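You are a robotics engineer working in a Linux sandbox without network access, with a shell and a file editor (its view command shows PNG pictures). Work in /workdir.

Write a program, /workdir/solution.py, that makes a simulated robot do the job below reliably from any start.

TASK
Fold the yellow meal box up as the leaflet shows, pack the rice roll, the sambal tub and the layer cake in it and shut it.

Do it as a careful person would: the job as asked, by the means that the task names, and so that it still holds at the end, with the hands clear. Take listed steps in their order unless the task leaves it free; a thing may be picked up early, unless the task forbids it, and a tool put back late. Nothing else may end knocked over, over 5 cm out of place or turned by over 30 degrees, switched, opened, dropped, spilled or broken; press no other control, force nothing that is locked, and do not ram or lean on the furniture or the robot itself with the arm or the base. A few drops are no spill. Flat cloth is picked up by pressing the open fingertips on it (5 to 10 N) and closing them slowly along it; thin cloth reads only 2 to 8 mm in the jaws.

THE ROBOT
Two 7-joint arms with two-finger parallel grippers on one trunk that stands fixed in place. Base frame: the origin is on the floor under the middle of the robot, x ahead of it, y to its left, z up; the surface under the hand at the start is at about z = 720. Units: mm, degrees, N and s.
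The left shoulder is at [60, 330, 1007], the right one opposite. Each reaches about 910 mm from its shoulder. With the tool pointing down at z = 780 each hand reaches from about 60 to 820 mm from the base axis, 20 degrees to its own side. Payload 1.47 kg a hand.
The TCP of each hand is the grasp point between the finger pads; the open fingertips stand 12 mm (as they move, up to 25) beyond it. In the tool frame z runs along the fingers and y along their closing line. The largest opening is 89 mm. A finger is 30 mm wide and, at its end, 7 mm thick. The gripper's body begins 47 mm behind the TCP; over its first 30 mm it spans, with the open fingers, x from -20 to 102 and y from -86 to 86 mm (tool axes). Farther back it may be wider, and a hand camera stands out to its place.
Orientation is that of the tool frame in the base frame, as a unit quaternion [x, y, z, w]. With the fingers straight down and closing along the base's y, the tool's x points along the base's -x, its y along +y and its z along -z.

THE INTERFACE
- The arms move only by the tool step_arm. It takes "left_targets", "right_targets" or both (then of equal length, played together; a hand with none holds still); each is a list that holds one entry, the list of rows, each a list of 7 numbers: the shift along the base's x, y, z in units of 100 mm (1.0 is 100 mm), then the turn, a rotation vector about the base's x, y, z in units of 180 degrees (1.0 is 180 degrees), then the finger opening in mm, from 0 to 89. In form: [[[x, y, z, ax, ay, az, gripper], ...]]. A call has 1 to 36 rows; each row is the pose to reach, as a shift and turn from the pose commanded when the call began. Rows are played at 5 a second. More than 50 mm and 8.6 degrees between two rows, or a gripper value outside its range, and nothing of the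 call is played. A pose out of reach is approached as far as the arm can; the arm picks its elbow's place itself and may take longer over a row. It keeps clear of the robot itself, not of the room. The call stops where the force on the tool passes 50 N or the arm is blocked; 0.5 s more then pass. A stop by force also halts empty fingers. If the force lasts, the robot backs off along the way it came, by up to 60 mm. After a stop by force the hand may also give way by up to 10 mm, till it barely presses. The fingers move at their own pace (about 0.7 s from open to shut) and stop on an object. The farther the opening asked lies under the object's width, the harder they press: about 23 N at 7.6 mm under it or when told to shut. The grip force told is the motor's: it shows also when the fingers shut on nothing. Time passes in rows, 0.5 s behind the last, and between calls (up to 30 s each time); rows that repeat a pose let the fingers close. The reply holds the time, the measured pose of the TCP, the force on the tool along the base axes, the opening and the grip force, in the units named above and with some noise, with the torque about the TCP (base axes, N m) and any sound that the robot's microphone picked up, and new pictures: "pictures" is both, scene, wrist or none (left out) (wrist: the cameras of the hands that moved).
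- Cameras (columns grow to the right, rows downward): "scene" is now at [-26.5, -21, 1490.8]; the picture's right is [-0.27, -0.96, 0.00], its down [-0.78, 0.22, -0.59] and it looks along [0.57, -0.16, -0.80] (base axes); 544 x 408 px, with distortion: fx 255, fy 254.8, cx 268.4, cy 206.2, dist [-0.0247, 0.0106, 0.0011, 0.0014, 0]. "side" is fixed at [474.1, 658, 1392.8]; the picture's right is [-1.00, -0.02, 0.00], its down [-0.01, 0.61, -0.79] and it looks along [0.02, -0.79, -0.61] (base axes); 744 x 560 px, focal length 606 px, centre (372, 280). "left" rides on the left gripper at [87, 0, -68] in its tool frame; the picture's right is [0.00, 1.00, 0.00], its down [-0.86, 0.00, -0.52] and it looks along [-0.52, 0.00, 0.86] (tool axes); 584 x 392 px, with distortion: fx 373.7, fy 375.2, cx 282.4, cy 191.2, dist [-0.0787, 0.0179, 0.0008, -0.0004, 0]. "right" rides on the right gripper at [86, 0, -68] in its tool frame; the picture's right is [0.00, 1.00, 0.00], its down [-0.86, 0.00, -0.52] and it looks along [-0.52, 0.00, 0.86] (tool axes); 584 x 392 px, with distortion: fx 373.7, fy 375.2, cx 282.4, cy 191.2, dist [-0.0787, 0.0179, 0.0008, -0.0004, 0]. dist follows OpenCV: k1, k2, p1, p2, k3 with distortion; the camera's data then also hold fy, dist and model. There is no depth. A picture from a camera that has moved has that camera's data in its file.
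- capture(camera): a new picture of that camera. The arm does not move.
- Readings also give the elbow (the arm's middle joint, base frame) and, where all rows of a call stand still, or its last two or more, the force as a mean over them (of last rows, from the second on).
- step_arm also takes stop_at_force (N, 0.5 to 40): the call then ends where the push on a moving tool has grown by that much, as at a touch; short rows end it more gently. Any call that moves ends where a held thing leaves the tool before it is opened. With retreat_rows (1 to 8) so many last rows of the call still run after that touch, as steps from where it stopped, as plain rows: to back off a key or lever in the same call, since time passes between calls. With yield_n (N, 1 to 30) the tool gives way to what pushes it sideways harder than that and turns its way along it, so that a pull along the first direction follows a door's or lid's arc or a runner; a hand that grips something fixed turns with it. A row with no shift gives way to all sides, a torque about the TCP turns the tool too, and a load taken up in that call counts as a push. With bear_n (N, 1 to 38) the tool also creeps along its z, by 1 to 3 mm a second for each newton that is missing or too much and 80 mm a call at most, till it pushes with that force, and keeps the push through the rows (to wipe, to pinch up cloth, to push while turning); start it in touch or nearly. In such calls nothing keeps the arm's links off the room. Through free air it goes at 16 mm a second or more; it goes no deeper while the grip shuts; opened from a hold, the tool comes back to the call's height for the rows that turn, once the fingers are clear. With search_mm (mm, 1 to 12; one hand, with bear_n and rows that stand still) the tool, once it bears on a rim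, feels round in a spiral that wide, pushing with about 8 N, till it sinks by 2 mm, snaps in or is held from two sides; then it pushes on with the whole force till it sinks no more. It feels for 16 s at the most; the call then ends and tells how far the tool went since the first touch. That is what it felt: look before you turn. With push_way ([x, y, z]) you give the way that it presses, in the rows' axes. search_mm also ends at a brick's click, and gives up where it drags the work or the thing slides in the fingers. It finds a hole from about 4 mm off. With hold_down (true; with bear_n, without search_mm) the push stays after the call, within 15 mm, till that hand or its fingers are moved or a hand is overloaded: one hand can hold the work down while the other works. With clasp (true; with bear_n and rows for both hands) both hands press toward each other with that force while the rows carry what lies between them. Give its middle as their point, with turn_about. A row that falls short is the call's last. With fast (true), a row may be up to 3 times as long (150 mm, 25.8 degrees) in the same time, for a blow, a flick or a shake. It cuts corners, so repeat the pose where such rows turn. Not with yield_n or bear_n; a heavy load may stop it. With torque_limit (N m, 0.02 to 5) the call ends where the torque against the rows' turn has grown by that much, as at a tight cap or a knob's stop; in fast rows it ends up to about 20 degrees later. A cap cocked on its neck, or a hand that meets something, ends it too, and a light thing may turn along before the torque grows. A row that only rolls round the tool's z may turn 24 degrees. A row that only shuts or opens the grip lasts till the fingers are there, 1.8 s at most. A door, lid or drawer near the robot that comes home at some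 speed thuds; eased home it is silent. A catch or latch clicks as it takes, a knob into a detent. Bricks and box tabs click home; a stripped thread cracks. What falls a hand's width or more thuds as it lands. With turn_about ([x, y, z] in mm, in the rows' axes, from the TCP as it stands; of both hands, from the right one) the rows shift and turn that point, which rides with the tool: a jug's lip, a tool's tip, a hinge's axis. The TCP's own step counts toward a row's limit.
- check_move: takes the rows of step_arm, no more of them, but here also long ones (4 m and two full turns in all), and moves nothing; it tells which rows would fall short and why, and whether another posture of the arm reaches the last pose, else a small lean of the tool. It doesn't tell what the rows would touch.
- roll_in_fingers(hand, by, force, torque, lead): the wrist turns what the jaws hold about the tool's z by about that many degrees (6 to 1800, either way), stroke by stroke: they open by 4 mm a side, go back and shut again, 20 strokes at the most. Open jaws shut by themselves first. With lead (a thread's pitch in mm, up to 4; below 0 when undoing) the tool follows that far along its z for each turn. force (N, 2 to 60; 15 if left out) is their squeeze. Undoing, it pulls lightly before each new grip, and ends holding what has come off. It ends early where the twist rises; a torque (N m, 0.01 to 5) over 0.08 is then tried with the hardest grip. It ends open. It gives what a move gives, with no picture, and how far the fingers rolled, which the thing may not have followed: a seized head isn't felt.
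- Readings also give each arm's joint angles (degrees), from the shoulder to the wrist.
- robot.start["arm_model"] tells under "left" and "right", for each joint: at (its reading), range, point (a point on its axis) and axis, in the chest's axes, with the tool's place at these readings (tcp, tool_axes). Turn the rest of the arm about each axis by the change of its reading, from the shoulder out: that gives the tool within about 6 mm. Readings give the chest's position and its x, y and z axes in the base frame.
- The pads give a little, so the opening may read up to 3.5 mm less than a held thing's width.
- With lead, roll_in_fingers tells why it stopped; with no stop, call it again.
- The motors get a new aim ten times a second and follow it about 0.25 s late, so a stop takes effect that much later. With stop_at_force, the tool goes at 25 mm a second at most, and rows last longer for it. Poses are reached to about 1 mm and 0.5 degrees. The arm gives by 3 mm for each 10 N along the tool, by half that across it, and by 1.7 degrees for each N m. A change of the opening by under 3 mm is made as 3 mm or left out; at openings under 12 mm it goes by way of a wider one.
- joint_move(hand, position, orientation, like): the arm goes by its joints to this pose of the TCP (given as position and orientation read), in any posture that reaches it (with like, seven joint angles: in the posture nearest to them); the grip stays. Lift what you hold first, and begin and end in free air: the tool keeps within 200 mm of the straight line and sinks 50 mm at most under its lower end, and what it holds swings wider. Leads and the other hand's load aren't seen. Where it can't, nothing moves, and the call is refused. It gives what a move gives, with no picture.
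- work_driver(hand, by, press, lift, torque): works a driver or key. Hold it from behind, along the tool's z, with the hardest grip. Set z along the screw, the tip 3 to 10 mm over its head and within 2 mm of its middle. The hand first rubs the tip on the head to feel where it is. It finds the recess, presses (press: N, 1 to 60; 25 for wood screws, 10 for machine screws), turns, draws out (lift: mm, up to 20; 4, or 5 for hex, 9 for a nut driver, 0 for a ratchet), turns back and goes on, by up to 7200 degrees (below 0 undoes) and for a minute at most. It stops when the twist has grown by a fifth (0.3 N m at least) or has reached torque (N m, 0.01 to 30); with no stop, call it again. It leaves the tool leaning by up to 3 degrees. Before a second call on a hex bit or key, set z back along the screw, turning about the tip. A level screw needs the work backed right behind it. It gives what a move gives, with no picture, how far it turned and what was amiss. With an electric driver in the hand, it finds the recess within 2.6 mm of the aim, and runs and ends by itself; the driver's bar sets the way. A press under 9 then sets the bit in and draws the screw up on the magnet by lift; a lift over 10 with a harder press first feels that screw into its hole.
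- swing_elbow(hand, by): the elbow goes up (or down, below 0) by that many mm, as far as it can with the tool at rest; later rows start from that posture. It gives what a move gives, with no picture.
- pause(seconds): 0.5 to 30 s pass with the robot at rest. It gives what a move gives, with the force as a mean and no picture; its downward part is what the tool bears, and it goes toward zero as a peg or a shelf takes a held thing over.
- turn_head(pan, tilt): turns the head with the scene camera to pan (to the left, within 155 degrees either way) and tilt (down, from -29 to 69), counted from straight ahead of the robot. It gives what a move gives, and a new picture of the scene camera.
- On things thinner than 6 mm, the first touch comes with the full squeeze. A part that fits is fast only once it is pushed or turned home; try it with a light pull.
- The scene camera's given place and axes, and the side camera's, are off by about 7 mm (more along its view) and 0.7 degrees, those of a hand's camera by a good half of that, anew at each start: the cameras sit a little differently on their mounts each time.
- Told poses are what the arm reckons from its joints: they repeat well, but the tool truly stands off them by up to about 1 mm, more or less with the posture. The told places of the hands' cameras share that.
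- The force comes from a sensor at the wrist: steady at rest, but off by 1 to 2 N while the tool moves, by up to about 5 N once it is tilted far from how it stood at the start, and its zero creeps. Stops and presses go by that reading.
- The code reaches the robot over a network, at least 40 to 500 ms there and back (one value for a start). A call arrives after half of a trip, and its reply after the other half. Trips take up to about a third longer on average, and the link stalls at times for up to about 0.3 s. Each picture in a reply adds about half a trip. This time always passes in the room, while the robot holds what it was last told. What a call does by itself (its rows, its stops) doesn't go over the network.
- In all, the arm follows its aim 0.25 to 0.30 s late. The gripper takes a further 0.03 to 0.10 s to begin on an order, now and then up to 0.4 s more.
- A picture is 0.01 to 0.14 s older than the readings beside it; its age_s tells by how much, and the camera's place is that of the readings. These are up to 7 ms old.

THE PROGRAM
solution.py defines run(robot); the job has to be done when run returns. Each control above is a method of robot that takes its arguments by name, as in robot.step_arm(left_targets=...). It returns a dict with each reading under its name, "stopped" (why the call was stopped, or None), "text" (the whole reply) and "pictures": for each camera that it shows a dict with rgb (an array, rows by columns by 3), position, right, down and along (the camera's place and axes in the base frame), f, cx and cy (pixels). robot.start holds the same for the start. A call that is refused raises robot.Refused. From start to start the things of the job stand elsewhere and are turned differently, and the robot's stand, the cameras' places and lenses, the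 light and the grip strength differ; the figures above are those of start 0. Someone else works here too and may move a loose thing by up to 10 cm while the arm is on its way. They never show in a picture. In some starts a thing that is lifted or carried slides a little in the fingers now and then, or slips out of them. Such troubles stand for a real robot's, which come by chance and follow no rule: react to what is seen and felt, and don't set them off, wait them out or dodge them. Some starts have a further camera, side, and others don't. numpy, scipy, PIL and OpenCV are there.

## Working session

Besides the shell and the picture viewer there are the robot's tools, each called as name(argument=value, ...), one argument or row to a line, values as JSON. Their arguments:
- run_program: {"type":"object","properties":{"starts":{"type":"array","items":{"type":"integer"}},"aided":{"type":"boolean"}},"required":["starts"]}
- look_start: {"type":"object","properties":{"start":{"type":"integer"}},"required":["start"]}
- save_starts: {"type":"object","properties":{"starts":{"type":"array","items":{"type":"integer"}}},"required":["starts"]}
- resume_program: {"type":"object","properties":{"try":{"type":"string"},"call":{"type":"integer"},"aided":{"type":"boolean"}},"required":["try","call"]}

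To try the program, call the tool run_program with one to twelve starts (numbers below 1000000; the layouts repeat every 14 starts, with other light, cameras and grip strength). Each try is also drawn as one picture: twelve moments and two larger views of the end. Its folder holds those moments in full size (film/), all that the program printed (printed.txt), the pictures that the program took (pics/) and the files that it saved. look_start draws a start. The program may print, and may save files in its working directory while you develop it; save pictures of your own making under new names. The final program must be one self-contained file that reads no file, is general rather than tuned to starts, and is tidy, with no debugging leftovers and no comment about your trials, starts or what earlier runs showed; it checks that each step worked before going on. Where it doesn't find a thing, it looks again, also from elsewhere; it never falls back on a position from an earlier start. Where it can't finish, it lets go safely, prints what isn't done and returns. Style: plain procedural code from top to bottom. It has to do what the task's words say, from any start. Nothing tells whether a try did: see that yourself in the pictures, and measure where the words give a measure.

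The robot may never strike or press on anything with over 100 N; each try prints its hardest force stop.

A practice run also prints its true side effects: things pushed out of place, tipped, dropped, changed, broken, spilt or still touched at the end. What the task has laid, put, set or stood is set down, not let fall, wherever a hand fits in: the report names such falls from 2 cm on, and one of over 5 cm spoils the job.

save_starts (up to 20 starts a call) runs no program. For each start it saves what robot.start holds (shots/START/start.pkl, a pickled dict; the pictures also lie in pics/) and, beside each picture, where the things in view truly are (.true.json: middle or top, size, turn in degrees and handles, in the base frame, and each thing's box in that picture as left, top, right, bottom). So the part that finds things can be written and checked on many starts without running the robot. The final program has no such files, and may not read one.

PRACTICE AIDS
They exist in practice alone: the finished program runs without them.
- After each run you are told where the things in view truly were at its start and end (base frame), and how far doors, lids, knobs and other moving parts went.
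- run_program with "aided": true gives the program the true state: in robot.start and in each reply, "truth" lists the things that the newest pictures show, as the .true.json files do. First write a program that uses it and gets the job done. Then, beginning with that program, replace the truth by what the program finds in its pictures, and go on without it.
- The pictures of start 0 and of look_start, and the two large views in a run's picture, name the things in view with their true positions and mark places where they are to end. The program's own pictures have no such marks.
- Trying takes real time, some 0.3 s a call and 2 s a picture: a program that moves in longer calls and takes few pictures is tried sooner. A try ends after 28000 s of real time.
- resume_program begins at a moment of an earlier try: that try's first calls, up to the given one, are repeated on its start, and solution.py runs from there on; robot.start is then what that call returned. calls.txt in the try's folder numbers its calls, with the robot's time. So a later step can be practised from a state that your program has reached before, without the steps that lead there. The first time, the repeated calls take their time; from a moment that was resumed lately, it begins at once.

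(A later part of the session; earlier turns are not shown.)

run_program(
  starts=[107,108,109,110,111,112,113],
)

```text
start 107: the program ran to its end; ended at 950 s after 423 calls; force stops 0; side effects: none; picture: runs/087_start107/film.png
truly, at the start (base frame, mm): yellow meal box middle [620.0, 26.0, 721.0], turned -22.0 degrees; rice roll middle [662.0, -292.0, 738.0], turned -7.0 degrees; yellow meal box inside top [621.0, 28.0, 723.0], turned -22.0 degrees; sambal tub middle [653.0, -367.0, 738.0], turned -7.0 degrees; layer cake middle [644.0, -441.0, 738.0], turned -7.0 degrees; serving tray middle [653.0, -367.0, 725.0], turned -7.0 degrees; yellow meal box inner wall middle [557.0, -132.0, 721.0], turned to -0.0 degrees (shut 90.0, open 0.0); yellow meal box left side middle [508.0, 71.0, 721.0], turned to -0.0 degrees (shut 90.0, open 0.0); yellow meal box wall top middle [569.0, -102.0, 721.0], turned to -0.0 degrees (shut 90.0, open 0.0); yellow meal box left back ear middle [546.0, 166.0, 721.0], turned to 0.0 degrees (shut 90.0, open 0.0); yellow meal box left front ear middle [470.0, -24.0, 721.0], turned to -0.0 degrees (shut 90.0, open 0.0); yellow meal box front wall middle [581.0, -72.0, 721.0], turned to -0.0 degrees (shut 90.0, open 0.0); yellow meal box back wall middle [660.0, 125.0, 721.0], turned to -0.0 degrees (shut 90.0, open 0.0); yellow meal box left lid wing middle [597.0, 261.0, 721.0], turned to 0.0 degrees (shut 90.0, open 0.0); yellow meal box right front ear middle [694.0, -114.0, 721.0], turned to -0.0 degrees (shut 90.0, open 0.0); yellow meal box lid middle [697.0, 218.0, 721.0], turned to 0.0 degrees (shut 90.0, open 0.0)
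truly, at the end (base frame, mm): yellow meal box middle [504.0, -65.0, 721.0], turned -15.0 degrees; rice roll middle [473.0, -60.0, 737.0], turned -106.0 degrees; yellow meal box inside top [505.0, -64.0, 723.0], turned -15.0 degrees; sambal tub middle [547.0, -38.0, 737.0], turned -157.0 degrees; layer cake middle [531.0, -99.0, 737.0], turned -106.0 degrees; yellow meal box wall top middle [485.0, -136.0, 780.0], turned to 89.0 degrees (shut 90.0, open 0.0); yellow meal box lid middle [506.0, -58.0, 779.0], turned to 92.6 degrees (shut 90.0, open 0.0); yellow meal box lid flap middle [487.0, -128.0, 754.0], turned to 87.2 degrees (shut 90.0, open 0.0); yellow meal box inner wall middle [486.0, -132.0, 751.0], turned to 90.3 degrees (shut 90.0, open 0.0); yellow meal box front wall middle [484.0, -139.0, 751.0], turned to 89.5 degrees (shut 90.0, open 0.0); yellow meal box left front ear middle [426.0, -120.0, 750.0], turned to 89.6 degrees (shut 90.0, open 0.0); yellow meal box right front ear middle [544.0, -152.0, 750.0], turned to 89.6 degrees (shut 90.0, open 0.0); yellow meal box left lid wing middle [423.0, -39.0, 757.0], turned to 94.2 degrees (shut 90.0, open 0.0); yellow meal box right lid wing middle [587.0, -83.0, 757.0], turned to 97.1 degrees (shut 90.0, open 0.0); yellow meal box left side middle [417.0, -41.0, 751.0], turned to 91.2 degrees (shut 90.0, open 0.0); yellow meal box right side middle [592.0, -89.0, 751.0], turned to 91.2 degrees (shut 90.0, open 0.0)
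truly, parts that move: yellow meal box inner wall turns from 90 (shut) to 0 (open) degrees: -0 at the start, -0 to 109.5 on the way, 90.3 at the end; yellow meal box left side turns from 90 (shut) to 0 (open) degrees: -0 at the start, -0 to 153.5 on the way, 91.2 at the end; yellow meal box wall top turns from 90 (shut) to 0 (open) degrees: -0 at the start, -0 to 98.7 on the way, 89 at the end; yellow meal box left back ear turns from 90 (shut) to 0 (open) degrees: 0 at the start, -54 to 156.5 on the way, 91.2 at the end; yellow meal box left front ear turns from 90 (shut) to 0 (open) degrees: -0 at the start, -54 to 156.3 on the way, 89.6 at the end; yellow meal box front wall turns from 90 (shut) to 0 (open) degrees: -0 at the start, -0 to 90.5 on the way, 89.5 at the end; yellow meal box back wall turns from 90 (shut) to 0 (open) degrees: -0 at the start, -0.3 to 90.5 on the way, 87.9 at the end; yellow meal box left lid wing turns from 90 (shut) to 0 (open) degrees: 0 at the start, 0 to 160.3 on the way, 94.2 at the end
The box is folded, packed and shut.

start 108: the program ran to its end; ended at 839 s after 419 calls; force stops 0; side effects: none; picture: runs/087_start108/film.png
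truly, at the start (base frame, mm): yellow meal box middle [584.0, -13.0, 721.0], turned -7.0 degrees; rice roll middle [645.0, -272.0, 738.0], turned 3.0 degrees; yellow meal box inside top [585.0, -11.0, 723.0], turned -7.0 degrees; sambal tub middle [650.0, -346.0, 738.0], turned 3.0 degrees; layer cake middle [654.0, -421.0, 738.0], turned 3.0 degrees; yellow meal box left back ear middle [477.0, 104.0, 721.0], turned to 0.0 degrees (shut 90.0, open 0.0); yellow meal box left side middle [465.0, 2.0, 721.0], turned to -0.0 degrees (shut 90.0, open 0.0); yellow meal box left lid wing middle [502.0, 209.0, 721.0], turned to 0.0 degrees (shut 90.0, open 0.0); yellow meal box back wall middle [597.0, 92.0, 721.0], turned to -0.0 degrees (shut 90.0, open 0.0); yellow meal box left front ear middle [452.0, -100.0, 721.0], turned to -0.0 degrees (shut 90.0, open 0.0); serving tray middle [650.0, -346.0, 725.0], turned 3.0 degrees; yellow meal box lid middle [610.0, 192.0, 721.0], turned to 0.0 degrees (shut 90.0, open 0.0); yellow meal box inner wall middle [563.0, -181.0, 721.0], turned to 0.0 degrees (shut 90.0, open 0.0); yellow meal box front wall middle [571.0, -118.0, 721.0], turned to -0.0 degrees (shut 90.0, open 0.0); yellow meal box wall top middle [567.0, -150.0, 721.0], turned to -0.0 degrees (shut 90.0, open 0.0); yellow meal box right back ear middle [717.0, 74.0, 721.0], turned to 0.0 degrees (shut 90.0, open 0.0)
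truly, at the end (base frame, mm): yellow meal box middle [501.0, -62.0, 721.0], turned -13.0 degrees; rice roll middle [469.0, -60.0, 737.0], turned -103.0 degrees; yellow meal box inside top [502.0, -60.0, 723.0], turned -13.0 degrees; sambal tub middle [541.0, -35.0, 737.0], turned -55.0 degrees; layer cake middle [528.0, -96.0, 737.0], turned -103.0 degrees; yellow meal box wall top middle [484.0, -133.0, 780.0], turned to 88.9 degrees (shut 90.0, open 0.0); yellow meal box lid middle [503.0, -55.0, 776.0], turned to 94.5 degrees (shut 90.0, open 0.0); yellow meal box inner wall middle [485.0, -130.0, 751.0], turned to 90.4 degrees (shut 90.0, open 0.0); yellow meal box front wall middle [484.0, -137.0, 751.0], turned to 89.5 degrees (shut 90.0, open 0.0); yellow meal box lid flap middle [486.0, -125.0, 749.0], turned to 85.3 degrees (shut 90.0, open 0.0); yellow meal box right front ear middle [544.0, -147.0, 750.0], turned to 89.6 degrees (shut 90.0, open 0.0); yellow meal box left front ear middle [424.0, -119.0, 750.0], turned to 89.6 degrees (shut 90.0, open 0.0); yellow meal box right lid wing middle [584.0, -77.0, 754.0], turned to 96.9 degrees (shut 90.0, open 0.0); yellow meal box left lid wing middle [419.0, -38.0, 754.0], turned to 93.3 degrees (shut 90.0, open 0.0); yellow meal box right side middle [590.0, -83.0, 751.0], turned to 91.2 degrees (shut 90.0, open 0.0); yellow meal box left side middle [413.0, -41.0, 751.0], turned to 90.7 degrees (shut 90.0, open 0.0)
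truly, parts that move: yellow meal box left back ear turns from 90 (shut) to 0 (open) degrees: 0 at the start, -51.1 to 156.9 on the way, 90.8 at the end; yellow meal box left side turns from 90 (shut) to 0 (open) degrees: -0 at the start, -0 to 152.7 on the way, 90.7 at the end; yellow meal box left lid wing turns from 90 (shut) to 0 (open) degrees: 0 at the start, 0 to 159.2 on the way, 93.3 at the end; yellow meal box back wall turns from 90 (shut) to 0 (open) degrees: -0 at the start, -0.2 to 90.5 on the way, 88 at the end; yellow meal box left front ear turns from 90 (shut) to 0 (open) degrees: -0 at the start, -51.1 to 156.7 on the way, 89.6 at the end; yellow meal box lid turns from 90 (shut) to 0 (open) degrees: 0 at the start, -0.4 to 94.5 on the way, 94.5 at the end; yellow meal box inner wall turns from 90 (shut) to 0 (open) degrees: 0 at the start, 0 to 109.6 on the way, 90.4 at the end; yellow meal box front wall turns from 90 (shut) to 0 (open) degrees: -0 at the start, -0 to 90.5 on the way, 89.5 at the end
The box is folded, packed and shut.

start 109: the program ran to its end; ended at 950 s after 437 calls; force stops 0; side effects: none; picture: runs/087_start109/film.png
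truly, at the start (base frame, mm): yellow meal box middle [642.0, -91.0, 721.0], turned 33.0 degrees; rice roll middle [668.0, -381.0, 738.0], turned -79.0 degrees; yellow meal box inside top [641.0, -90.0, 723.0], turned 33.0 degrees; sambal tub middle [594.0, -394.0, 738.0], turned -79.0 degrees; layer cake middle [521.0, -408.0, 738.0], turned -79.0 degrees; yellow meal box left lid wing middle [436.0, 24.0, 721.0], turned to 0.0 degrees (shut 90.0, open 0.0); yellow meal box left back ear middle [485.0, -72.0, 721.0], turned to 0.0 degrees (shut 90.0, open 0.0); yellow meal box lid middle [529.0, 81.0, 721.0], turned to -0.0 degrees (shut 90.0, open 0.0); yellow meal box back wall middle [584.0, -3.0, 721.0], turned to -0.0 degrees (shut 90.0, open 0.0); yellow meal box lid flap middle [476.0, 161.0, 721.0], turned to 0.0 degrees (shut 90.0, open 0.0); yellow meal box left side middle [541.0, -158.0, 721.0], turned to 0.0 degrees (shut 90.0, open 0.0); yellow meal box right lid wing middle [618.0, 144.0, 721.0], turned to 0.0 degrees (shut 90.0, open 0.0); yellow meal box right back ear middle [686.0, 61.0, 721.0], turned to 0.0 degrees (shut 90.0, open 0.0); yellow meal box right side middle [743.0, -25.0, 721.0], turned to -0.0 degrees (shut 90.0, open 0.0); yellow meal box left front ear middle [598.0, -243.0, 721.0], turned to -0.0 degrees (shut 90.0, open 0.0); serving tray middle [594.0, -394.0, 725.0], turned -79.0 degrees
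truly, at the end (base frame, mm): yellow meal box middle [503.0, -63.0, 721.0], turned -14.0 degrees; rice roll middle [470.0, -56.0, 737.0], turned 76.0 degrees; yellow meal box inside top [503.0, -61.0, 723.0], turned -14.0 degrees; sambal tub middle [542.0, -40.0, 737.0], turned -153.0 degrees; layer cake middle [527.0, -96.0, 737.0], turned 76.0 degrees; yellow meal box wall top middle [485.0, -134.0, 780.0], turned to 88.8 degrees (shut 90.0, open 0.0); yellow meal box lid middle [505.0, -56.0, 777.0], turned to 94.0 degrees (shut 90.0, open 0.0); yellow meal box inner wall middle [486.0, -130.0, 751.0], turned to 90.4 degrees (shut 90.0, open 0.0); yellow meal box lid flap middle [487.0, -126.0, 750.0], turned to 85.9 degrees (shut 90.0, open 0.0); yellow meal box front wall middle [484.0, -137.0, 751.0], turned to 89.5 degrees (shut 90.0, open 0.0); yellow meal box left front ear middle [425.0, -119.0, 750.0], turned to 89.6 degrees (shut 90.0, open 0.0); yellow meal box right front ear middle [545.0, -149.0, 750.0], turned to 89.6 degrees (shut 90.0, open 0.0); yellow meal box left lid wing middle [421.0, -37.0, 755.0], turned to 94.1 degrees (shut 90.0, open 0.0); yellow meal box right lid wing middle [586.0, -79.0, 755.0], turned to 97.3 degrees (shut 90.0, open 0.0); yellow meal box left side middle [415.0, -40.0, 751.0], turned to 90.6 degrees (shut 90.0, open 0.0); yellow meal box right side middle [591.0, -85.0, 751.0], turned to 91.1 degrees (shut 90.0, open 0.0)
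truly, parts that move: yellow meal box left lid wing turns from 90 (shut) to 0 (open) degrees: 0 at the start, 0 to 160.1 on the way, 94.1 at the end; yellow meal box left back ear turns from 90 (shut) to 0 (open) degrees: 0 at the start, -50.8 to 158.8 on the way, 91.2 at the end; yellow meal box lid turns from 90 (shut) to 0 (open) degrees: -0 at the start, -0.9 to 94 on the way, 94 at the end; yellow meal box back wall turns from 90 (shut) to 0 (open) degrees: -0 at the start, -0.2 to 90.5 on the way, 88 at the end; yellow meal box lid flap turns from 90 (shut) to 0 (open) degrees: 0 at the start, 0 to 110.4 on the way, 85.9 at the end; yellow meal box left side turns from 90 (shut) to 0 (open) degrees: 0 at the start, 0 to 152.6 on the way, 90.6 at the end; yellow meal box right lid wing turns from 90 (shut) to 0 (open) degrees: 0 at the start, 0 to 165.2 on the way, 97.3 at the end; yellow meal box right back ear turns from 90 (shut) to 0 (open) degrees: 0 at the start, -68.2 to 157 on the way, 91.4 at the end
The box is folded, packed and shut.

start 110: the program ran to its end; ended at 1006 s after 420 calls; force stops 0; side effects: none; picture: runs/087_start110/film.png
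truly, at the start (base frame, mm): yellow meal box middle [522.0, -188.0, 721.0], turned 8.0 degrees; rice roll middle [475.0, -584.0, 738.0], turned 100.0 degrees; yellow meal box inside top [522.0, -186.0, 723.0], turned 8.0 degrees; sambal tub middle [549.0, -570.0, 738.0], turned 100.0 degrees; layer cake middle [623.0, -557.0, 738.0], turned 100.0 degrees; serving tray middle [549.0, -570.0, 725.0], turned 100.0 degrees; yellow meal box lid middle [494.0, 16.0, 721.0], turned to 0.0 degrees (shut 90.0, open 0.0); yellow meal box back wall middle [507.0, -83.0, 721.0], turned to -0.0 degrees (shut 90.0, open 0.0); yellow meal box left lid wing middle [385.0, 4.0, 721.0], turned to 0.0 degrees (shut 90.0, open 0.0); yellow meal box left front ear middle [417.0, -306.0, 721.0], turned to -0.0 degrees (shut 90.0, open 0.0); yellow meal box left back ear middle [388.0, -103.0, 721.0], turned to 0.0 degrees (shut 90.0, open 0.0); yellow meal box lid flap middle [480.0, 111.0, 721.0], turned to 0.0 degrees (shut 90.0, open 0.0); yellow meal box inner wall middle [545.0, -357.0, 721.0], turned to 0.0 degrees (shut 90.0, open 0.0); yellow meal box right lid wing middle [601.0, 34.0, 721.0], turned to 0.0 degrees (shut 90.0, open 0.0); yellow meal box right back ear middle [627.0, -70.0, 721.0], turned to 0.0 degrees (shut 90.0, open 0.0); yellow meal box wall top middle [541.0, -325.0, 721.0], turned to -0.0 degrees (shut 90.0, open 0.0)
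truly, at the end (base frame, mm): yellow meal box middle [505.0, -62.0, 721.0], turned -15.0 degrees; rice roll middle [475.0, -54.0, 737.0], turned -105.0 degrees; yellow meal box inside top [505.0, -60.0, 723.0], turned -15.0 degrees; sambal tub middle [547.0, -35.0, 737.0], turned 11.0 degrees; layer cake middle [531.0, -93.0, 737.0], turned -105.0 degrees; yellow meal box wall top middle [486.0, -133.0, 780.0], turned to 89.1 degrees (shut 90.0, open 0.0); yellow meal box lid middle [506.0, -55.0, 778.0], turned to 93.3 degrees (shut 90.0, open 0.0); yellow meal box lid flap middle [488.0, -125.0, 752.0], turned to 86.6 degrees (shut 90.0, open 0.0); yellow meal box inner wall middle [487.0, -129.0, 751.0], turned to 90.2 degrees (shut 90.0, open 0.0); yellow meal box front wall middle [485.0, -136.0, 751.0], turned to 89.5 degrees (shut 90.0, open 0.0); yellow meal box right front ear middle [546.0, -148.0, 750.0], turned to 89.6 degrees (shut 90.0, open 0.0); yellow meal box left front ear middle [427.0, -117.0, 750.0], turned to 89.6 degrees (shut 90.0, open 0.0); yellow meal box right lid wing middle [587.0, -79.0, 756.0], turned to 97.5 degrees (shut 90.0, open 0.0); yellow meal box left lid wing middle [423.0, -36.0, 756.0], turned to 93.8 degrees (shut 90.0, open 0.0); yellow meal box right side middle [592.0, -84.0, 751.0], turned to 91.3 degrees (shut 90.0, open 0.0); yellow meal box left side middle [417.0, -39.0, 751.0], turned to 91.1 degrees (shut 90.0, open 0.0)
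truly, parts that move: yellow meal box lid turns from 90 (shut) to 0 (open) degrees: 0 at the start, -0.3 to 93.3 on the way, 93.3 at the end; yellow meal box back wall turns from 90 (shut) to 0 (open) degrees: -0 at the start, -0.8 to 90.5 on the way, 88 at the end; yellow meal box left lid wing turns from 90 (shut) to 0 (open) degrees: 0 at the start, 0 to 159.2 on the way, 93.8 at the end; yellow meal box left front ear turns from 90 (shut) to 0 (open) degrees: -0 at the start, -52.2 to 158.5 on the way, 89.6 at the end; yellow meal box left back ear turns from 90 (shut) to 0 (open) degrees: 0 at the start, -52.2 to 157.4 on the way, 91.5 at the end; yellow meal box lid flap turns from 90 (shut) to 0 (open) degrees: 0 at the start, 0 to 112.7 on the way, 86.6 at the end; yellow meal box inner wall turns from 90 (shut) to 0 (open) degrees: 0 at the start, 0 to 109.7 on the way, 90.2 at the end; yellow meal box right lid wing turns from 90 (shut) to 0 (open) degrees: 0 at the start, 0 to 165.2 on the way, 97.5 at the end
The box is folded, packed and shut.

start 111: the program ran to its end; ended at 816 s after 416 calls; force stops 0; side effects: none; picture: runs/087_start111/film.png
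truly, at the start (base frame, mm): yellow meal box middle [466.0, -213.0, 721.0], turned 12.0 degrees; rice roll middle [574.0, -623.0, 738.0], turned -95.0 degrees; yellow meal box inside top [466.0, -211.0, 723.0], turned 12.0 degrees; sambal tub middle [499.0, -616.0, 738.0], turned -95.0 degrees; layer cake middle [424.0, -610.0, 738.0], turned -95.0 degrees; yellow meal box back wall middle [445.0, -109.0, 721.0], turned to -0.0 degrees (shut 90.0, open 0.0); yellow meal box right back ear middle [564.0, -88.0, 721.0], turned to 0.0 degrees (shut 90.0, open 0.0); yellow meal box lid middle [425.0, -11.0, 721.0], turned to -0.0 degrees (shut 90.0, open 0.0); yellow meal box right lid wing middle [531.0, 14.0, 721.0], turned to 0.0 degrees (shut 90.0, open 0.0); yellow meal box right side middle [584.0, -189.0, 721.0], turned to -0.0 degrees (shut 90.0, open 0.0); yellow meal box left back ear middle [328.0, -136.0, 721.0], turned to 0.0 degrees (shut 90.0, open 0.0); yellow meal box left lid wing middle [317.0, -29.0, 721.0], turned to 0.0 degrees (shut 90.0, open 0.0); yellow meal box lid flap middle [406.0, 83.0, 721.0], turned to -0.0 degrees (shut 90.0, open 0.0); yellow meal box left side middle [348.0, -237.0, 721.0], turned to -0.0 degrees (shut 90.0, open 0.0); yellow meal box right front ear middle [605.0, -289.0, 721.0], turned to -0.0 degrees (shut 90.0, open 0.0); yellow meal box front wall middle [487.0, -316.0, 721.0], turned to -0.0 degrees (shut 90.0, open 0.0)
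truly, at the end (base frame, mm): yellow meal box middle [502.0, -88.0, 721.0], turned -14.0 degrees; rice roll middle [471.0, -81.0, 737.0], turned 76.0 degrees; yellow meal box inside top [502.0, -86.0, 723.0], turned -14.0 degrees; sambal tub middle [544.0, -60.0, 737.0], turned -167.0 degrees; layer cake middle [529.0, -120.0, 737.0], turned 76.0 degrees; yellow meal box wall top middle [484.0, -159.0, 780.0], turned to 89.3 degrees (shut 90.0, open 0.0); yellow meal box lid middle [503.0, -81.0, 778.0], turned to 93.2 degrees (shut 90.0, open 0.0); yellow meal box lid flap middle [486.0, -151.0, 752.0], turned to 86.7 degrees (shut 90.0, open 0.0); yellow meal box inner wall middle [485.0, -155.0, 751.0], turned to 90.0 degrees (shut 90.0, open 0.0); yellow meal box front wall middle [483.0, -162.0, 751.0], turned to 89.5 degrees (shut 90.0, open 0.0); yellow meal box right front ear middle [543.0, -174.0, 750.0], turned to 89.6 degrees (shut 90.0, open 0.0); yellow meal box left front ear middle [424.0, -144.0, 750.0], turned to 89.6 degrees (shut 90.0, open 0.0); yellow meal box right lid wing middle [584.0, -104.0, 756.0], turned to 97.0 degrees (shut 90.0, open 0.0); yellow meal box left lid wing middle [419.0, -63.0, 756.0], turned to 91.6 degrees (shut 90.0, open 0.0); yellow meal box right side middle [590.0, -110.0, 751.0], turned to 91.3 degrees (shut 90.0, open 0.0); yellow meal box left side middle [413.0, -65.0, 751.0], turned to 90.4 degrees (shut 90.0, open 0.0)
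truly, parts that move: yellow meal box back wall turns from 90 (shut) to 0 (open) degrees: -0 at the start, -0.5 to 90.5 on the way, 88 at the end; yellow meal box right back ear turns from 90 (shut) to 0 (open) degrees: 0 at the start, -68 to 156.2 on the way, 91.1 at the end; yellow meal box lid turns from 90 (shut) to 0 (open) degrees: -0 at the start, -0.4 to 93.2 on the way, 93.2 at the end; yellow meal box right lid wing turns from 90 (shut) to 0 (open) degrees: 0 at the start, 0 to 165.3 on the way, 97 at the end; yellow meal box right side turns from 90 (shut) to 0 (open) degrees: -0 at the start, -0 to 157.8 on the way, 91.3 at the end; yellow meal box left back ear turns from 90 (shut) to 0 (open) degrees: 0 at the start, -49.9 to 157.4 on the way, 90.8 at the end; yellow meal box left lid wing turns from 90 (shut) to 0 (open) degrees: 0 at the start, 0 to 156.6 on the way, 91.6 at the end; yellow meal box lid flap turns from 90 (shut) to 0 (open) degrees: -0 at the start, -0 to 112.9 on the way, 86.7 at the end
The box is folded, packed and shut.

start 112: the program ran to its end; ended at 889 s after 414 calls; force stops 0; side effects: none; picture: runs/087_start112/film.png
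truly, at the start (base frame, mm): yellow meal box middle [520.0, -91.0, 721.0], turned -9.0 degrees; rice roll middle [460.0, -404.0, 738.0], turned 74.0 degrees; yellow meal box inside top [520.0, -89.0, 723.0], turned -9.0 degrees; sambal tub middle [532.0, -425.0, 738.0], turned 74.0 degrees; layer cake middle [604.0, -445.0, 738.0], turned 74.0 degrees; yellow meal box left back ear middle [417.0, 29.0, 721.0], turned to 0.0 degrees (shut 90.0, open 0.0); yellow meal box back wall middle [536.0, 13.0, 721.0], turned to -0.0 degrees (shut 90.0, open 0.0); yellow meal box left side middle [401.0, -73.0, 721.0], turned to -0.0 degrees (shut 90.0, open 0.0); serving tray middle [532.0, -425.0, 725.0], turned 74.0 degrees; yellow meal box left lid wing middle [444.0, 133.0, 721.0], turned to 0.0 degrees (shut 90.0, open 0.0); yellow meal box lid middle [552.0, 113.0, 721.0], turned to 0.0 degrees (shut 90.0, open 0.0); yellow meal box right back ear middle [655.0, -8.0, 721.0], turned to 0.0 degrees (shut 90.0, open 0.0); yellow meal box left front ear middle [385.0, -174.0, 721.0], turned to -0.0 degrees (shut 90.0, open 0.0); yellow meal box front wall middle [504.0, -196.0, 721.0], turned to -0.0 degrees (shut 90.0, open 0.0); yellow meal box right side middle [639.0, -110.0, 721.0], turned to -0.0 degrees (shut 90.0, open 0.0); yellow meal box inner wall middle [494.0, -259.0, 721.0], turned to 0.0 degrees (shut 90.0, open 0.0)
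truly, at the end (base frame, mm): yellow meal box middle [503.0, -63.0, 721.0], turned -14.0 degrees; rice roll middle [474.0, -56.0, 737.0], turned -104.0 degrees; yellow meal box inside top [503.0, -61.0, 723.0], turned -14.0 degrees; sambal tub middle [545.0, -37.0, 737.0], turned 15.0 degrees; layer cake middle [530.0, -97.0, 737.0], turned -105.0 degrees; yellow meal box wall top middle [485.0, -134.0, 780.0], turned to 88.9 degrees (shut 90.0, open 0.0); yellow meal box lid middle [505.0, -56.0, 778.0], turned to 93.5 degrees (shut 90.0, open 0.0); yellow meal box lid flap middle [487.0, -126.0, 751.0], turned to 86.4 degrees (shut 90.0, open 0.0); yellow meal box inner wall middle [486.0, -130.0, 751.0], turned to 90.4 degrees (shut 90.0, open 0.0); yellow meal box front wall middle [484.0, -137.0, 751.0], turned to 89.5 degrees (shut 90.0, open 0.0); yellow meal box right front ear middle [544.0, -149.0, 750.0], turned to 89.6 degrees (shut 90.0, open 0.0); yellow meal box left front ear middle [425.0, -119.0, 750.0], turned to 89.6 degrees (shut 90.0, open 0.0); yellow meal box right lid wing middle [585.0, -80.0, 756.0], turned to 97.3 degrees (shut 90.0, open 0.0); yellow meal box left lid wing middle [421.0, -38.0, 755.0], turned to 93.6 degrees (shut 90.0, open 0.0); yellow meal box right side middle [591.0, -86.0, 751.0], turned to 91.3 degrees (shut 90.0, open 0.0); yellow meal box left side middle [415.0, -40.0, 751.0], turned to 91.0 degrees (shut 90.0, open 0.0)
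truly, parts that move: yellow meal box left back ear turns from 90 (shut) to 0 (open) degrees: 0 at the start, -52.3 to 158.4 on the way, 91.1 at the end; yellow meal box back wall turns from 90 (shut) to 0 (open) degrees: -0 at the start, -0.2 to 90.5 on the way, 88 at the end; yellow meal box left side turns from 90 (shut) to 0 (open) degrees: -0 at the start, -0 to 153.1 on the way, 91 at the end; yellow meal box left lid wing turns from 90 (shut) to 0 (open) degrees: 0 at the start, 0 to 159.3 on the way, 93.6 at the end; yellow meal box lid turns from 90 (shut) to 0 (open) degrees: 0 at the start, -1 to 93.5 on the way, 93.5 at the end; yellow meal box right back ear turns from 90 (shut) to 0 (open) degrees: 0 at the start, -65.5 to 155.9 on the way, 91.1 at the end; yellow meal box left front ear turns from 90 (shut) to 0 (open) degrees: -0 at the start, -52.3 to 155 on the way, 89.6 at the end; yellow meal box front wall turns from 90 (shut) to 0 (open) degrees: -0 at the start, -0 to 90.5 on the way, 89.5 at the end
The box is folded, packed and shut.

start 113: the program ran to its end; ended at 900 s after 424 calls; force stops 0; side effects: none; picture: runs/087_start113/film.png
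truly, at the start (base frame, mm): yellow meal box middle [575.0, 8.0, 721.0], turned -26.0 degrees; rice roll middle [437.0, -418.0, 738.0], turned 179.0 degrees; yellow meal box inside top [576.0, 9.0, 723.0], turned -26.0 degrees; sambal tub middle [438.0, -343.0, 738.0], turned 179.0 degrees; layer cake middle [439.0, -268.0, 738.0], turned 179.0 degrees; yellow meal box front wall middle [530.0, -88.0, 721.0], turned to -0.0 degrees (shut 90.0, open 0.0); yellow meal box wall top middle [516.0, -117.0, 721.0], turned to -0.0 degrees (shut 90.0, open 0.0); yellow meal box left side middle [467.0, 60.0, 721.0], turned to -0.0 degrees (shut 90.0, open 0.0); yellow meal box left front ear middle [422.0, -33.0, 721.0], turned to -0.0 degrees (shut 90.0, open 0.0); yellow meal box inner wall middle [502.0, -146.0, 721.0], turned to -0.0 degrees (shut 90.0, open 0.0); yellow meal box right side middle [684.0, -45.0, 721.0], turned to -0.0 degrees (shut 90.0, open 0.0); yellow meal box right front ear middle [640.0, -137.0, 721.0], turned to -0.0 degrees (shut 90.0, open 0.0); yellow meal box back wall middle [621.0, 103.0, 721.0], turned to -0.0 degrees (shut 90.0, open 0.0); yellow meal box left back ear middle [511.0, 152.0, 721.0], turned to 0.0 degrees (shut 90.0, open 0.0); serving tray middle [438.0, -343.0, 725.0], turned 179.0 degrees; yellow meal box right back ear middle [728.0, 48.0, 721.0], turned to 0.0 degrees (shut 90.0, open 0.0)
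truly, at the end (base frame, mm): yellow meal box middle [502.0, -63.0, 721.0], turned -14.0 degrees; rice roll middle [472.0, -59.0, 737.0], turned 76.0 degrees; yellow meal box inside top [503.0, -62.0, 723.0], turned -14.0 degrees; sambal tub middle [544.0, -36.0, 737.0], turned 121.0 degrees; layer cake middle [530.0, -98.0, 737.0], turned 76.0 degrees; yellow meal box wall top middle [485.0, -135.0, 780.0], turned to 89.0 degrees (shut 90.0, open 0.0); yellow meal box lid middle [504.0, -57.0, 777.0], turned to 93.7 degrees (shut 90.0, open 0.0); yellow meal box lid flap middle [487.0, -127.0, 751.0], turned to 86.2 degrees (shut 90.0, open 0.0); yellow meal box inner wall middle [486.0, -131.0, 751.0], turned to 90.2 degrees (shut 90.0, open 0.0); yellow meal box front wall middle [484.0, -138.0, 751.0], turned to 89.5 degrees (shut 90.0, open 0.0); yellow meal box right front ear middle [544.0, -149.0, 750.0], turned to 89.6 degrees (shut 90.0, open 0.0); yellow meal box left front ear middle [425.0, -120.0, 750.0], turned to 89.6 degrees (shut 90.0, open 0.0); yellow meal box right lid wing middle [585.0, -79.0, 755.0], turned to 97.1 degrees (shut 90.0, open 0.0); yellow meal box left lid wing middle [420.0, -39.0, 755.0], turned to 92.5 degrees (shut 90.0, open 0.0); yellow meal box right side middle [591.0, -85.0, 751.0], turned to 91.2 degrees (shut 90.0, open 0.0); yellow meal box left side middle [414.0, -41.0, 751.0], turned to 90.8 degrees (shut 90.0, open 0.0)
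truly, parts that move: yellow meal box front wall turns from 90 (shut) to 0 (open) degrees: -0 at the start, -0 to 90.5 on the way, 89.5 at the end; yellow meal box wall top turns from 90 (shut) to 0 (open) degrees: -0 at the start, -0 to 98.6 on the way, 89 at the end; yellow meal box left side turns from 90 (shut) to 0 (open) degrees: -0 at the start, -0 to 152.7 on the way, 90.8 at the end; yellow meal box left front ear turns from 90 (shut) to 0 (open) degrees: -0 at the start, -51.2 to 155.1 on the way, 89.6 at the end; yellow meal box inner wall turns from 90 (shut) to 0 (open) degrees: -0 at the start, -0 to 109.6 on the way, 90.2 at the end; yellow meal box right side turns from 90 (shut) to 0 (open) degrees: -0 at the start, -0 to 157.9 on the way, 91.2 at the end; yellow meal box right front ear turns from 90 (shut) to 0 (open) degrees: -0 at the start, -68.1 to 154.8 on the way, 89.6 at the end; yellow meal box back wall turns from 90 (shut) to 0 (open) degrees: -0 at the start, -0.2 to 90.5 on the way, 88 at the end
The box is folded, packed and shut.
```

```bash
cd /workdir; python3 - <<'E'
import cv2,numpy as np,glob
ims=[]
for r in sorted(glob.glob('runs/08[17]_start1*')):
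    fs=sorted(glob.glob(r+'/pics/*_right.png'))
    pair=[cv2.resize(cv2.imread(f)[:330,130:450],(200,206),interpolation=cv2.INTER_AREA) for f in (fs[-3],fs[-1])]
    im=np.vstack(pair); cv2.putText(im,r[-3:],(3,14),0,.5,(255,255,255),1); ims.append(im)
cv2.imwrite('pics/m.png',np.vstack([np.hstack(ims[:7]),np.hstack(ims[7:])]))
E
ls pics | head -50
```

```text
all_scene.png
blank.png
lay.png
leaf.png
leaf2.png
m.png
rect015.png
rect018.png
rect024.png
```

View /workdir/pics/m.png

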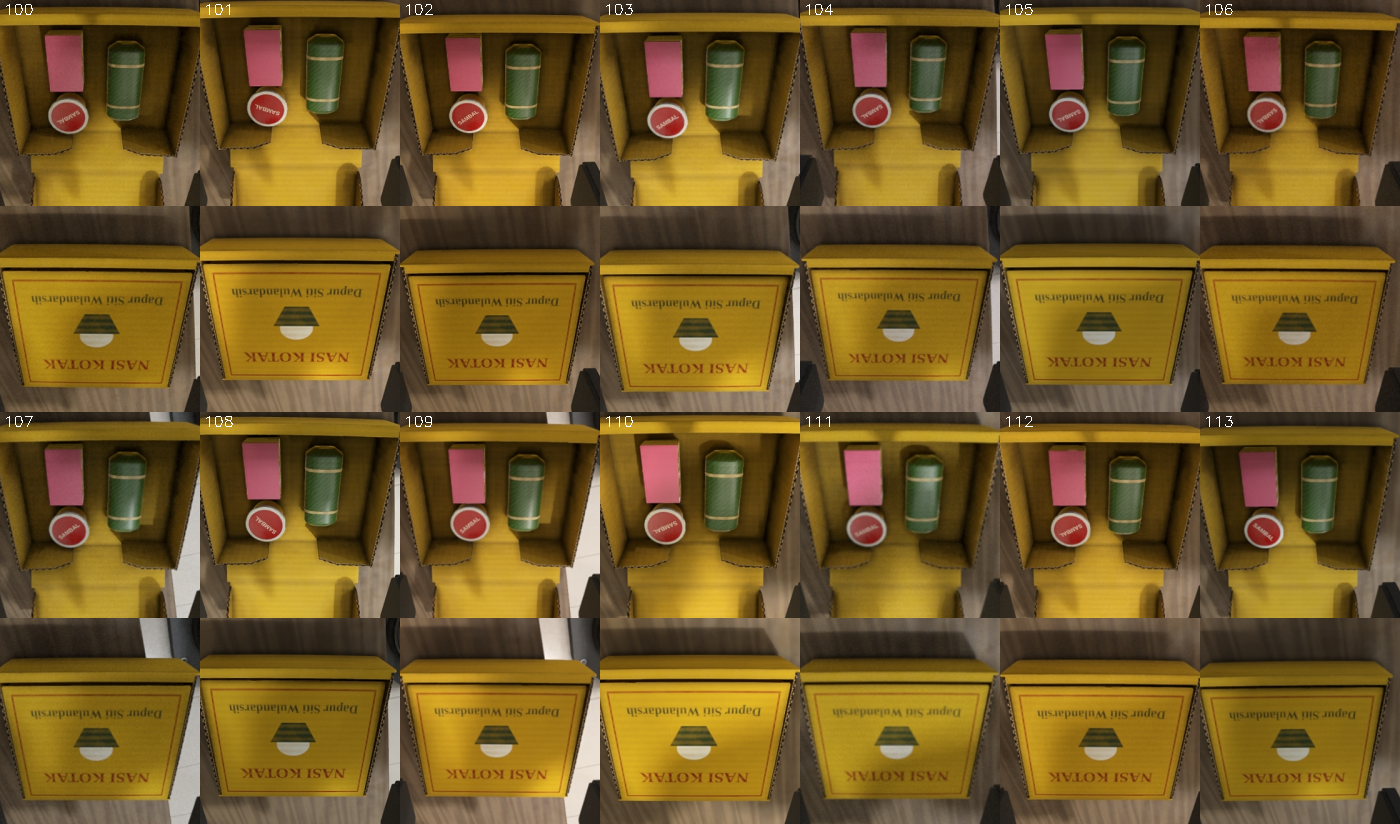

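View /workdir/pics/leaf2.png

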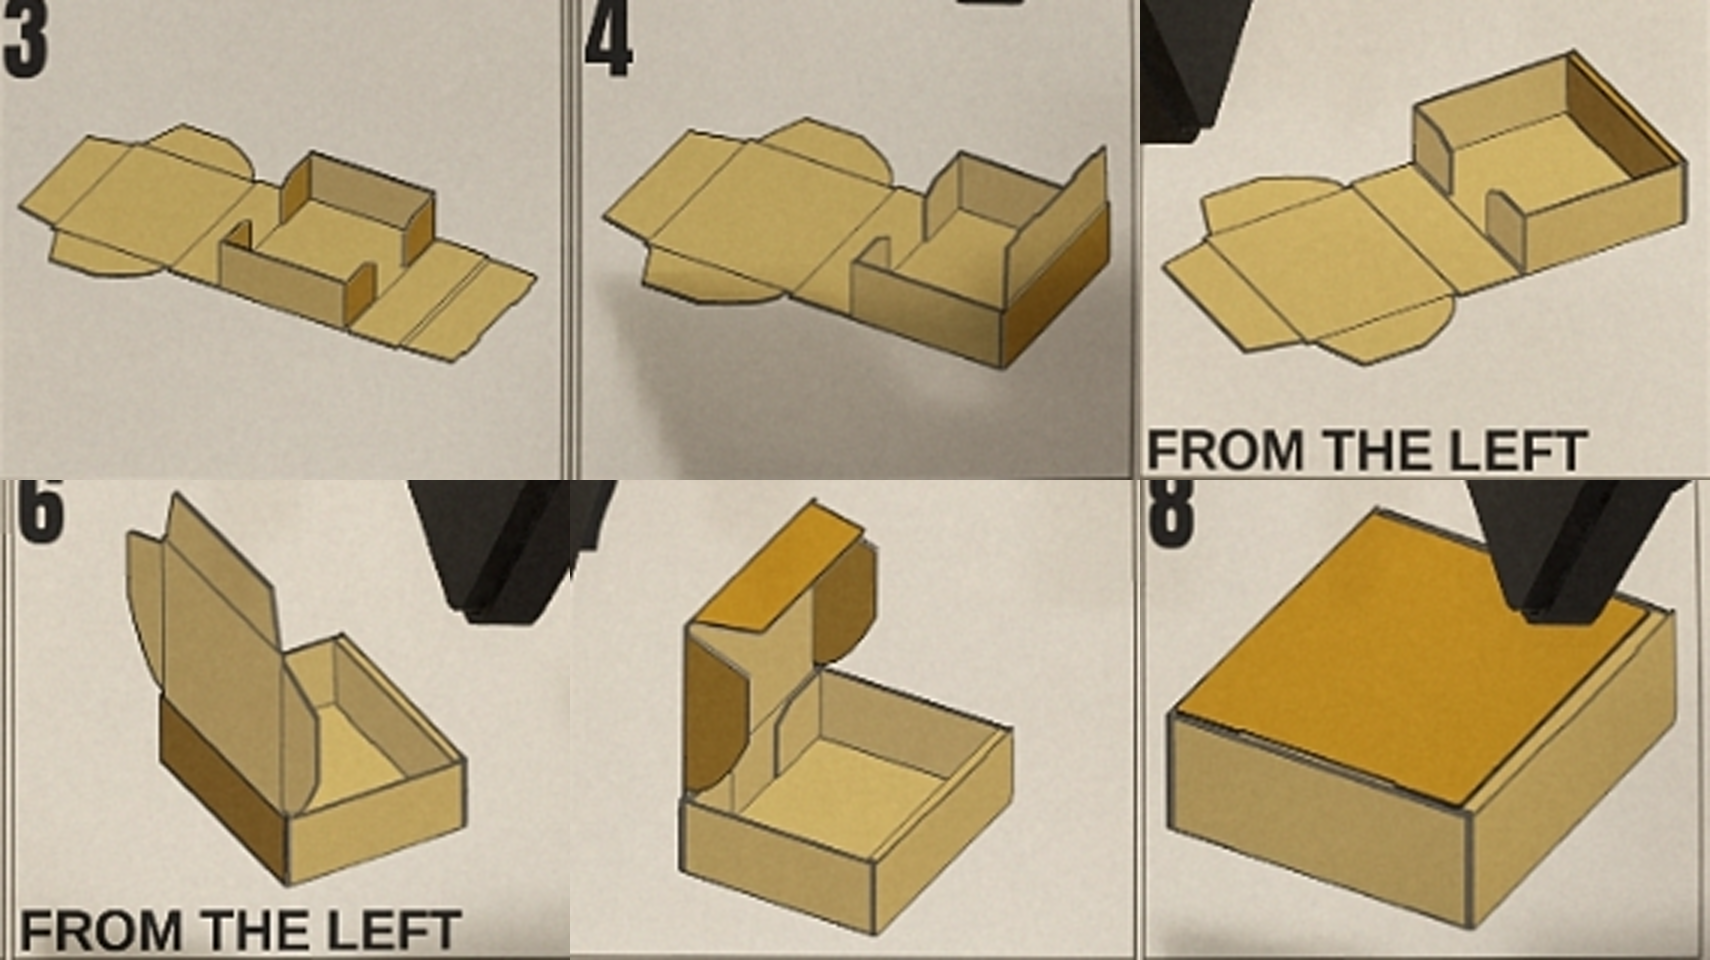

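```bash
cd /workdir; ls runs | grep "^04[5-7]"; ls runs/046*; cut -c1-220 runs/046*/printed.txt | head -70; ls dev
```

```text
045_start3
046_start3
047_start0
calls.txt
comp.json
film
film.png
pics
printed.txt
q.txt
solution.py
9 up [-0.9, 296.6, 116.5] [0.5, 3.7, 1.3] Ls=90 Rs=91 Lbe=93 Rbe=95 F=90 T=90 I=90 B=12 Lid=20 Fl=4 box=[1, 0, 1],-15,0
10 rest [-0.4, 335.4, 2.0] [0.5, 0.2, 0.2] Ls=90 Rs=91 Lbe=93 Rbe=95 F=90 T=90 I=90 Lid=4 Fl=1 box=[1, 0, 1],-15,0
12 under [0.9, 324.2, 7.7] [0.1, 15.5, 2.1] Ls=90 Rs=91 Lbe=92 Rbe=95 F=90 T=90 I=90 Lid=4 Fl=2 box=[1, -3, 1],-16,0
13 15 [1.1, 309.2, 65.5] [1.8, 8.7, 3.3] Ls=90 Rs=91 Lbe=92 Rbe=95 F=90 T=90 I=90 Lid=20 Fl=10 box=[1, -3, 1],-16,0
14 30 [-0.2, 279.9, 119.8] [1.6, 3.3, 2.1] Ls=90 Rs=91 Lbe=92 Rbe=95 F=90 T=90 I=90 B=7 Lid=30 Fl=6 box=[1, -3, 1],-16,0
15 50 [-0.1, 224.6, 181.2] [-0.1, 1.2, 0.3] Ls=90 Rs=91 Lbe=92 Rbe=95 F=90 T=90 I=90 B=21 Lid=37 Fl=5 box=[1, -3, 1],-16,0
16 70 [0.2, 154.8, 221.2] [0.0, 1.0, 1.0] Ls=90 Rs=91 Lbe=92 Rbe=95 F=90 T=90 I=90 B=37 Lid=41 Fl=5 box=[1, -3, 1],-16,0
17 85 [-0.6, 95.0, 234.7] [-0.2, 1.1, 0.6] Ls=90 Rs=91 Lbe=92 Rbe=95 F=90 T=90 I=90 B=49 Lid=45 Fl=4 box=[1, -3, 1],-16,0
18 95 [-0.5, 54.9, 234.0] [0.1, 1.2, 1.2] Ls=90 Rs=91 Lbe=92 Rbe=95 F=90 T=90 I=90 B=58 Lid=47 Fl=4 box=[1, -3, 1],-16,0
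19 102 [-0.0, 27.1, 229.4] [-0.1, 0.8, 0.5] Ls=90 Rs=91 Lbe=92 Rbe=95 F=90 T=90 I=90 B=65 Lid=46 Fl=4 box=[1, -3, 1],-16,0
20 set [0.0, 27.4, 229.4] [0.1, 0.9, 0.6] Ls=90 Rs=91 Lbe=92 Rbe=95 F=90 T=90 I=90 B=65 Lid=46 Fl=4 box=[1, -3, 1],-16,0
22 rest [0.1, 340.4, 57.6] [0.1, 0.7, 0.8] Ls=90 Rs=91 Lbe=92 Rbe=95 F=90 T=90 I=90 B=6 Lid=21 Fl=1 box=[2, -3, 1],-16,0
25 free [-6.8, -12.6, 139.9] [0.1, -0.4, -0.3] Ls=90 Rs=91 Lbe=92 Rbe=95 F=90 T=90 I=90 B=6 Lid=21 Fl=1 box=[0, 0, 1],-16,0
27 40 [18.7, 191.4, 103.3] [0.6, -0.3, -0.1] Ls=90 Rs=91 Lbe=92 Rbe=95 F=90 T=90 I=90 B=6 Lid=21 Fl=1 box=[0, 0, 1],-16,0
28 30 [19.5, 205.7, 82.6] [0.2, 0.1, 0.0] Ls=90 Rs=91 Lbe=92 Rbe=95 F=90 T=90 I=90 B=6 Lid=21 Fl=1 box=[0, 0, 1],-16,0
29 20 [19.2, 216.6, 59.1] [0.1, -0.2, 0.0] Ls=90 Rs=91 Lbe=92 Rbe=95 F=90 T=90 I=90 B=6 Lid=21 Fl=1 box=[0, 0, 1],-16,0
30 10 [19.0, 223.5, 35.1] [0.2, -0.1, 0.2] Ls=90 Rs=91 Lbe=92 Rbe=95 F=90 T=90 I=90 B=6 Lid=18 Fl=1 box=[0, 1, 10],-16,6
31 3 [19.8, 224.3, 17.3] [-0.0, -0.2, 0.5] Ls=90 Rs=91 Lbe=92 Rbe=95 F=90 T=90 I=90 B=7 Lid=11 Fl=1 box=[-1, 2, 19],-16,10
34 held [18.7, 218.6, 4.7] [-1.9, -4.9, 30.9] Ls=90 Rs=91 Lbe=92 Rbe=95 F=90 T=90 I=90 B=8 Lid=11 Fl=1 box=[0, 0, 37],-16,18
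{'box': {'name': 'yellow meal box', 'centre': [489.0, -79.0, 757.0], 'size': [183.0, 153.0, 3.0], 'yaw': -16.0, 'tilt': 18, 'foot_top_z': [731.0, 782.0]}, 'rice roll': {'name': 'rice roll', 'centre': [539.0, -304.0, 738.
b_truth.py
base.py
base0.py
cam.py
cand.pkl
cr.py
disp.py
e1.py
e10.py
e11.py
e2.py
e3.py
e4.py
e5.py
e6.py
e7.py
e8.py
e9.py
fcand.py
fcol.py
ff.py
final_v1.py
fit.py
fo.py
food.py
foodpics.pkl
fs.py
gl.py
j1.py
j2.py
k1.py
kin.py
l1.py
l2.py
lay.py
lt.py
m.py
mg.py
mock.py
mv.py
outline.py
ov.py
pos.py
pp.py
rep.py
s1.py
s2.py
seq.py
vt.py
x0.py
x1.py
x2.py
x3.py
```

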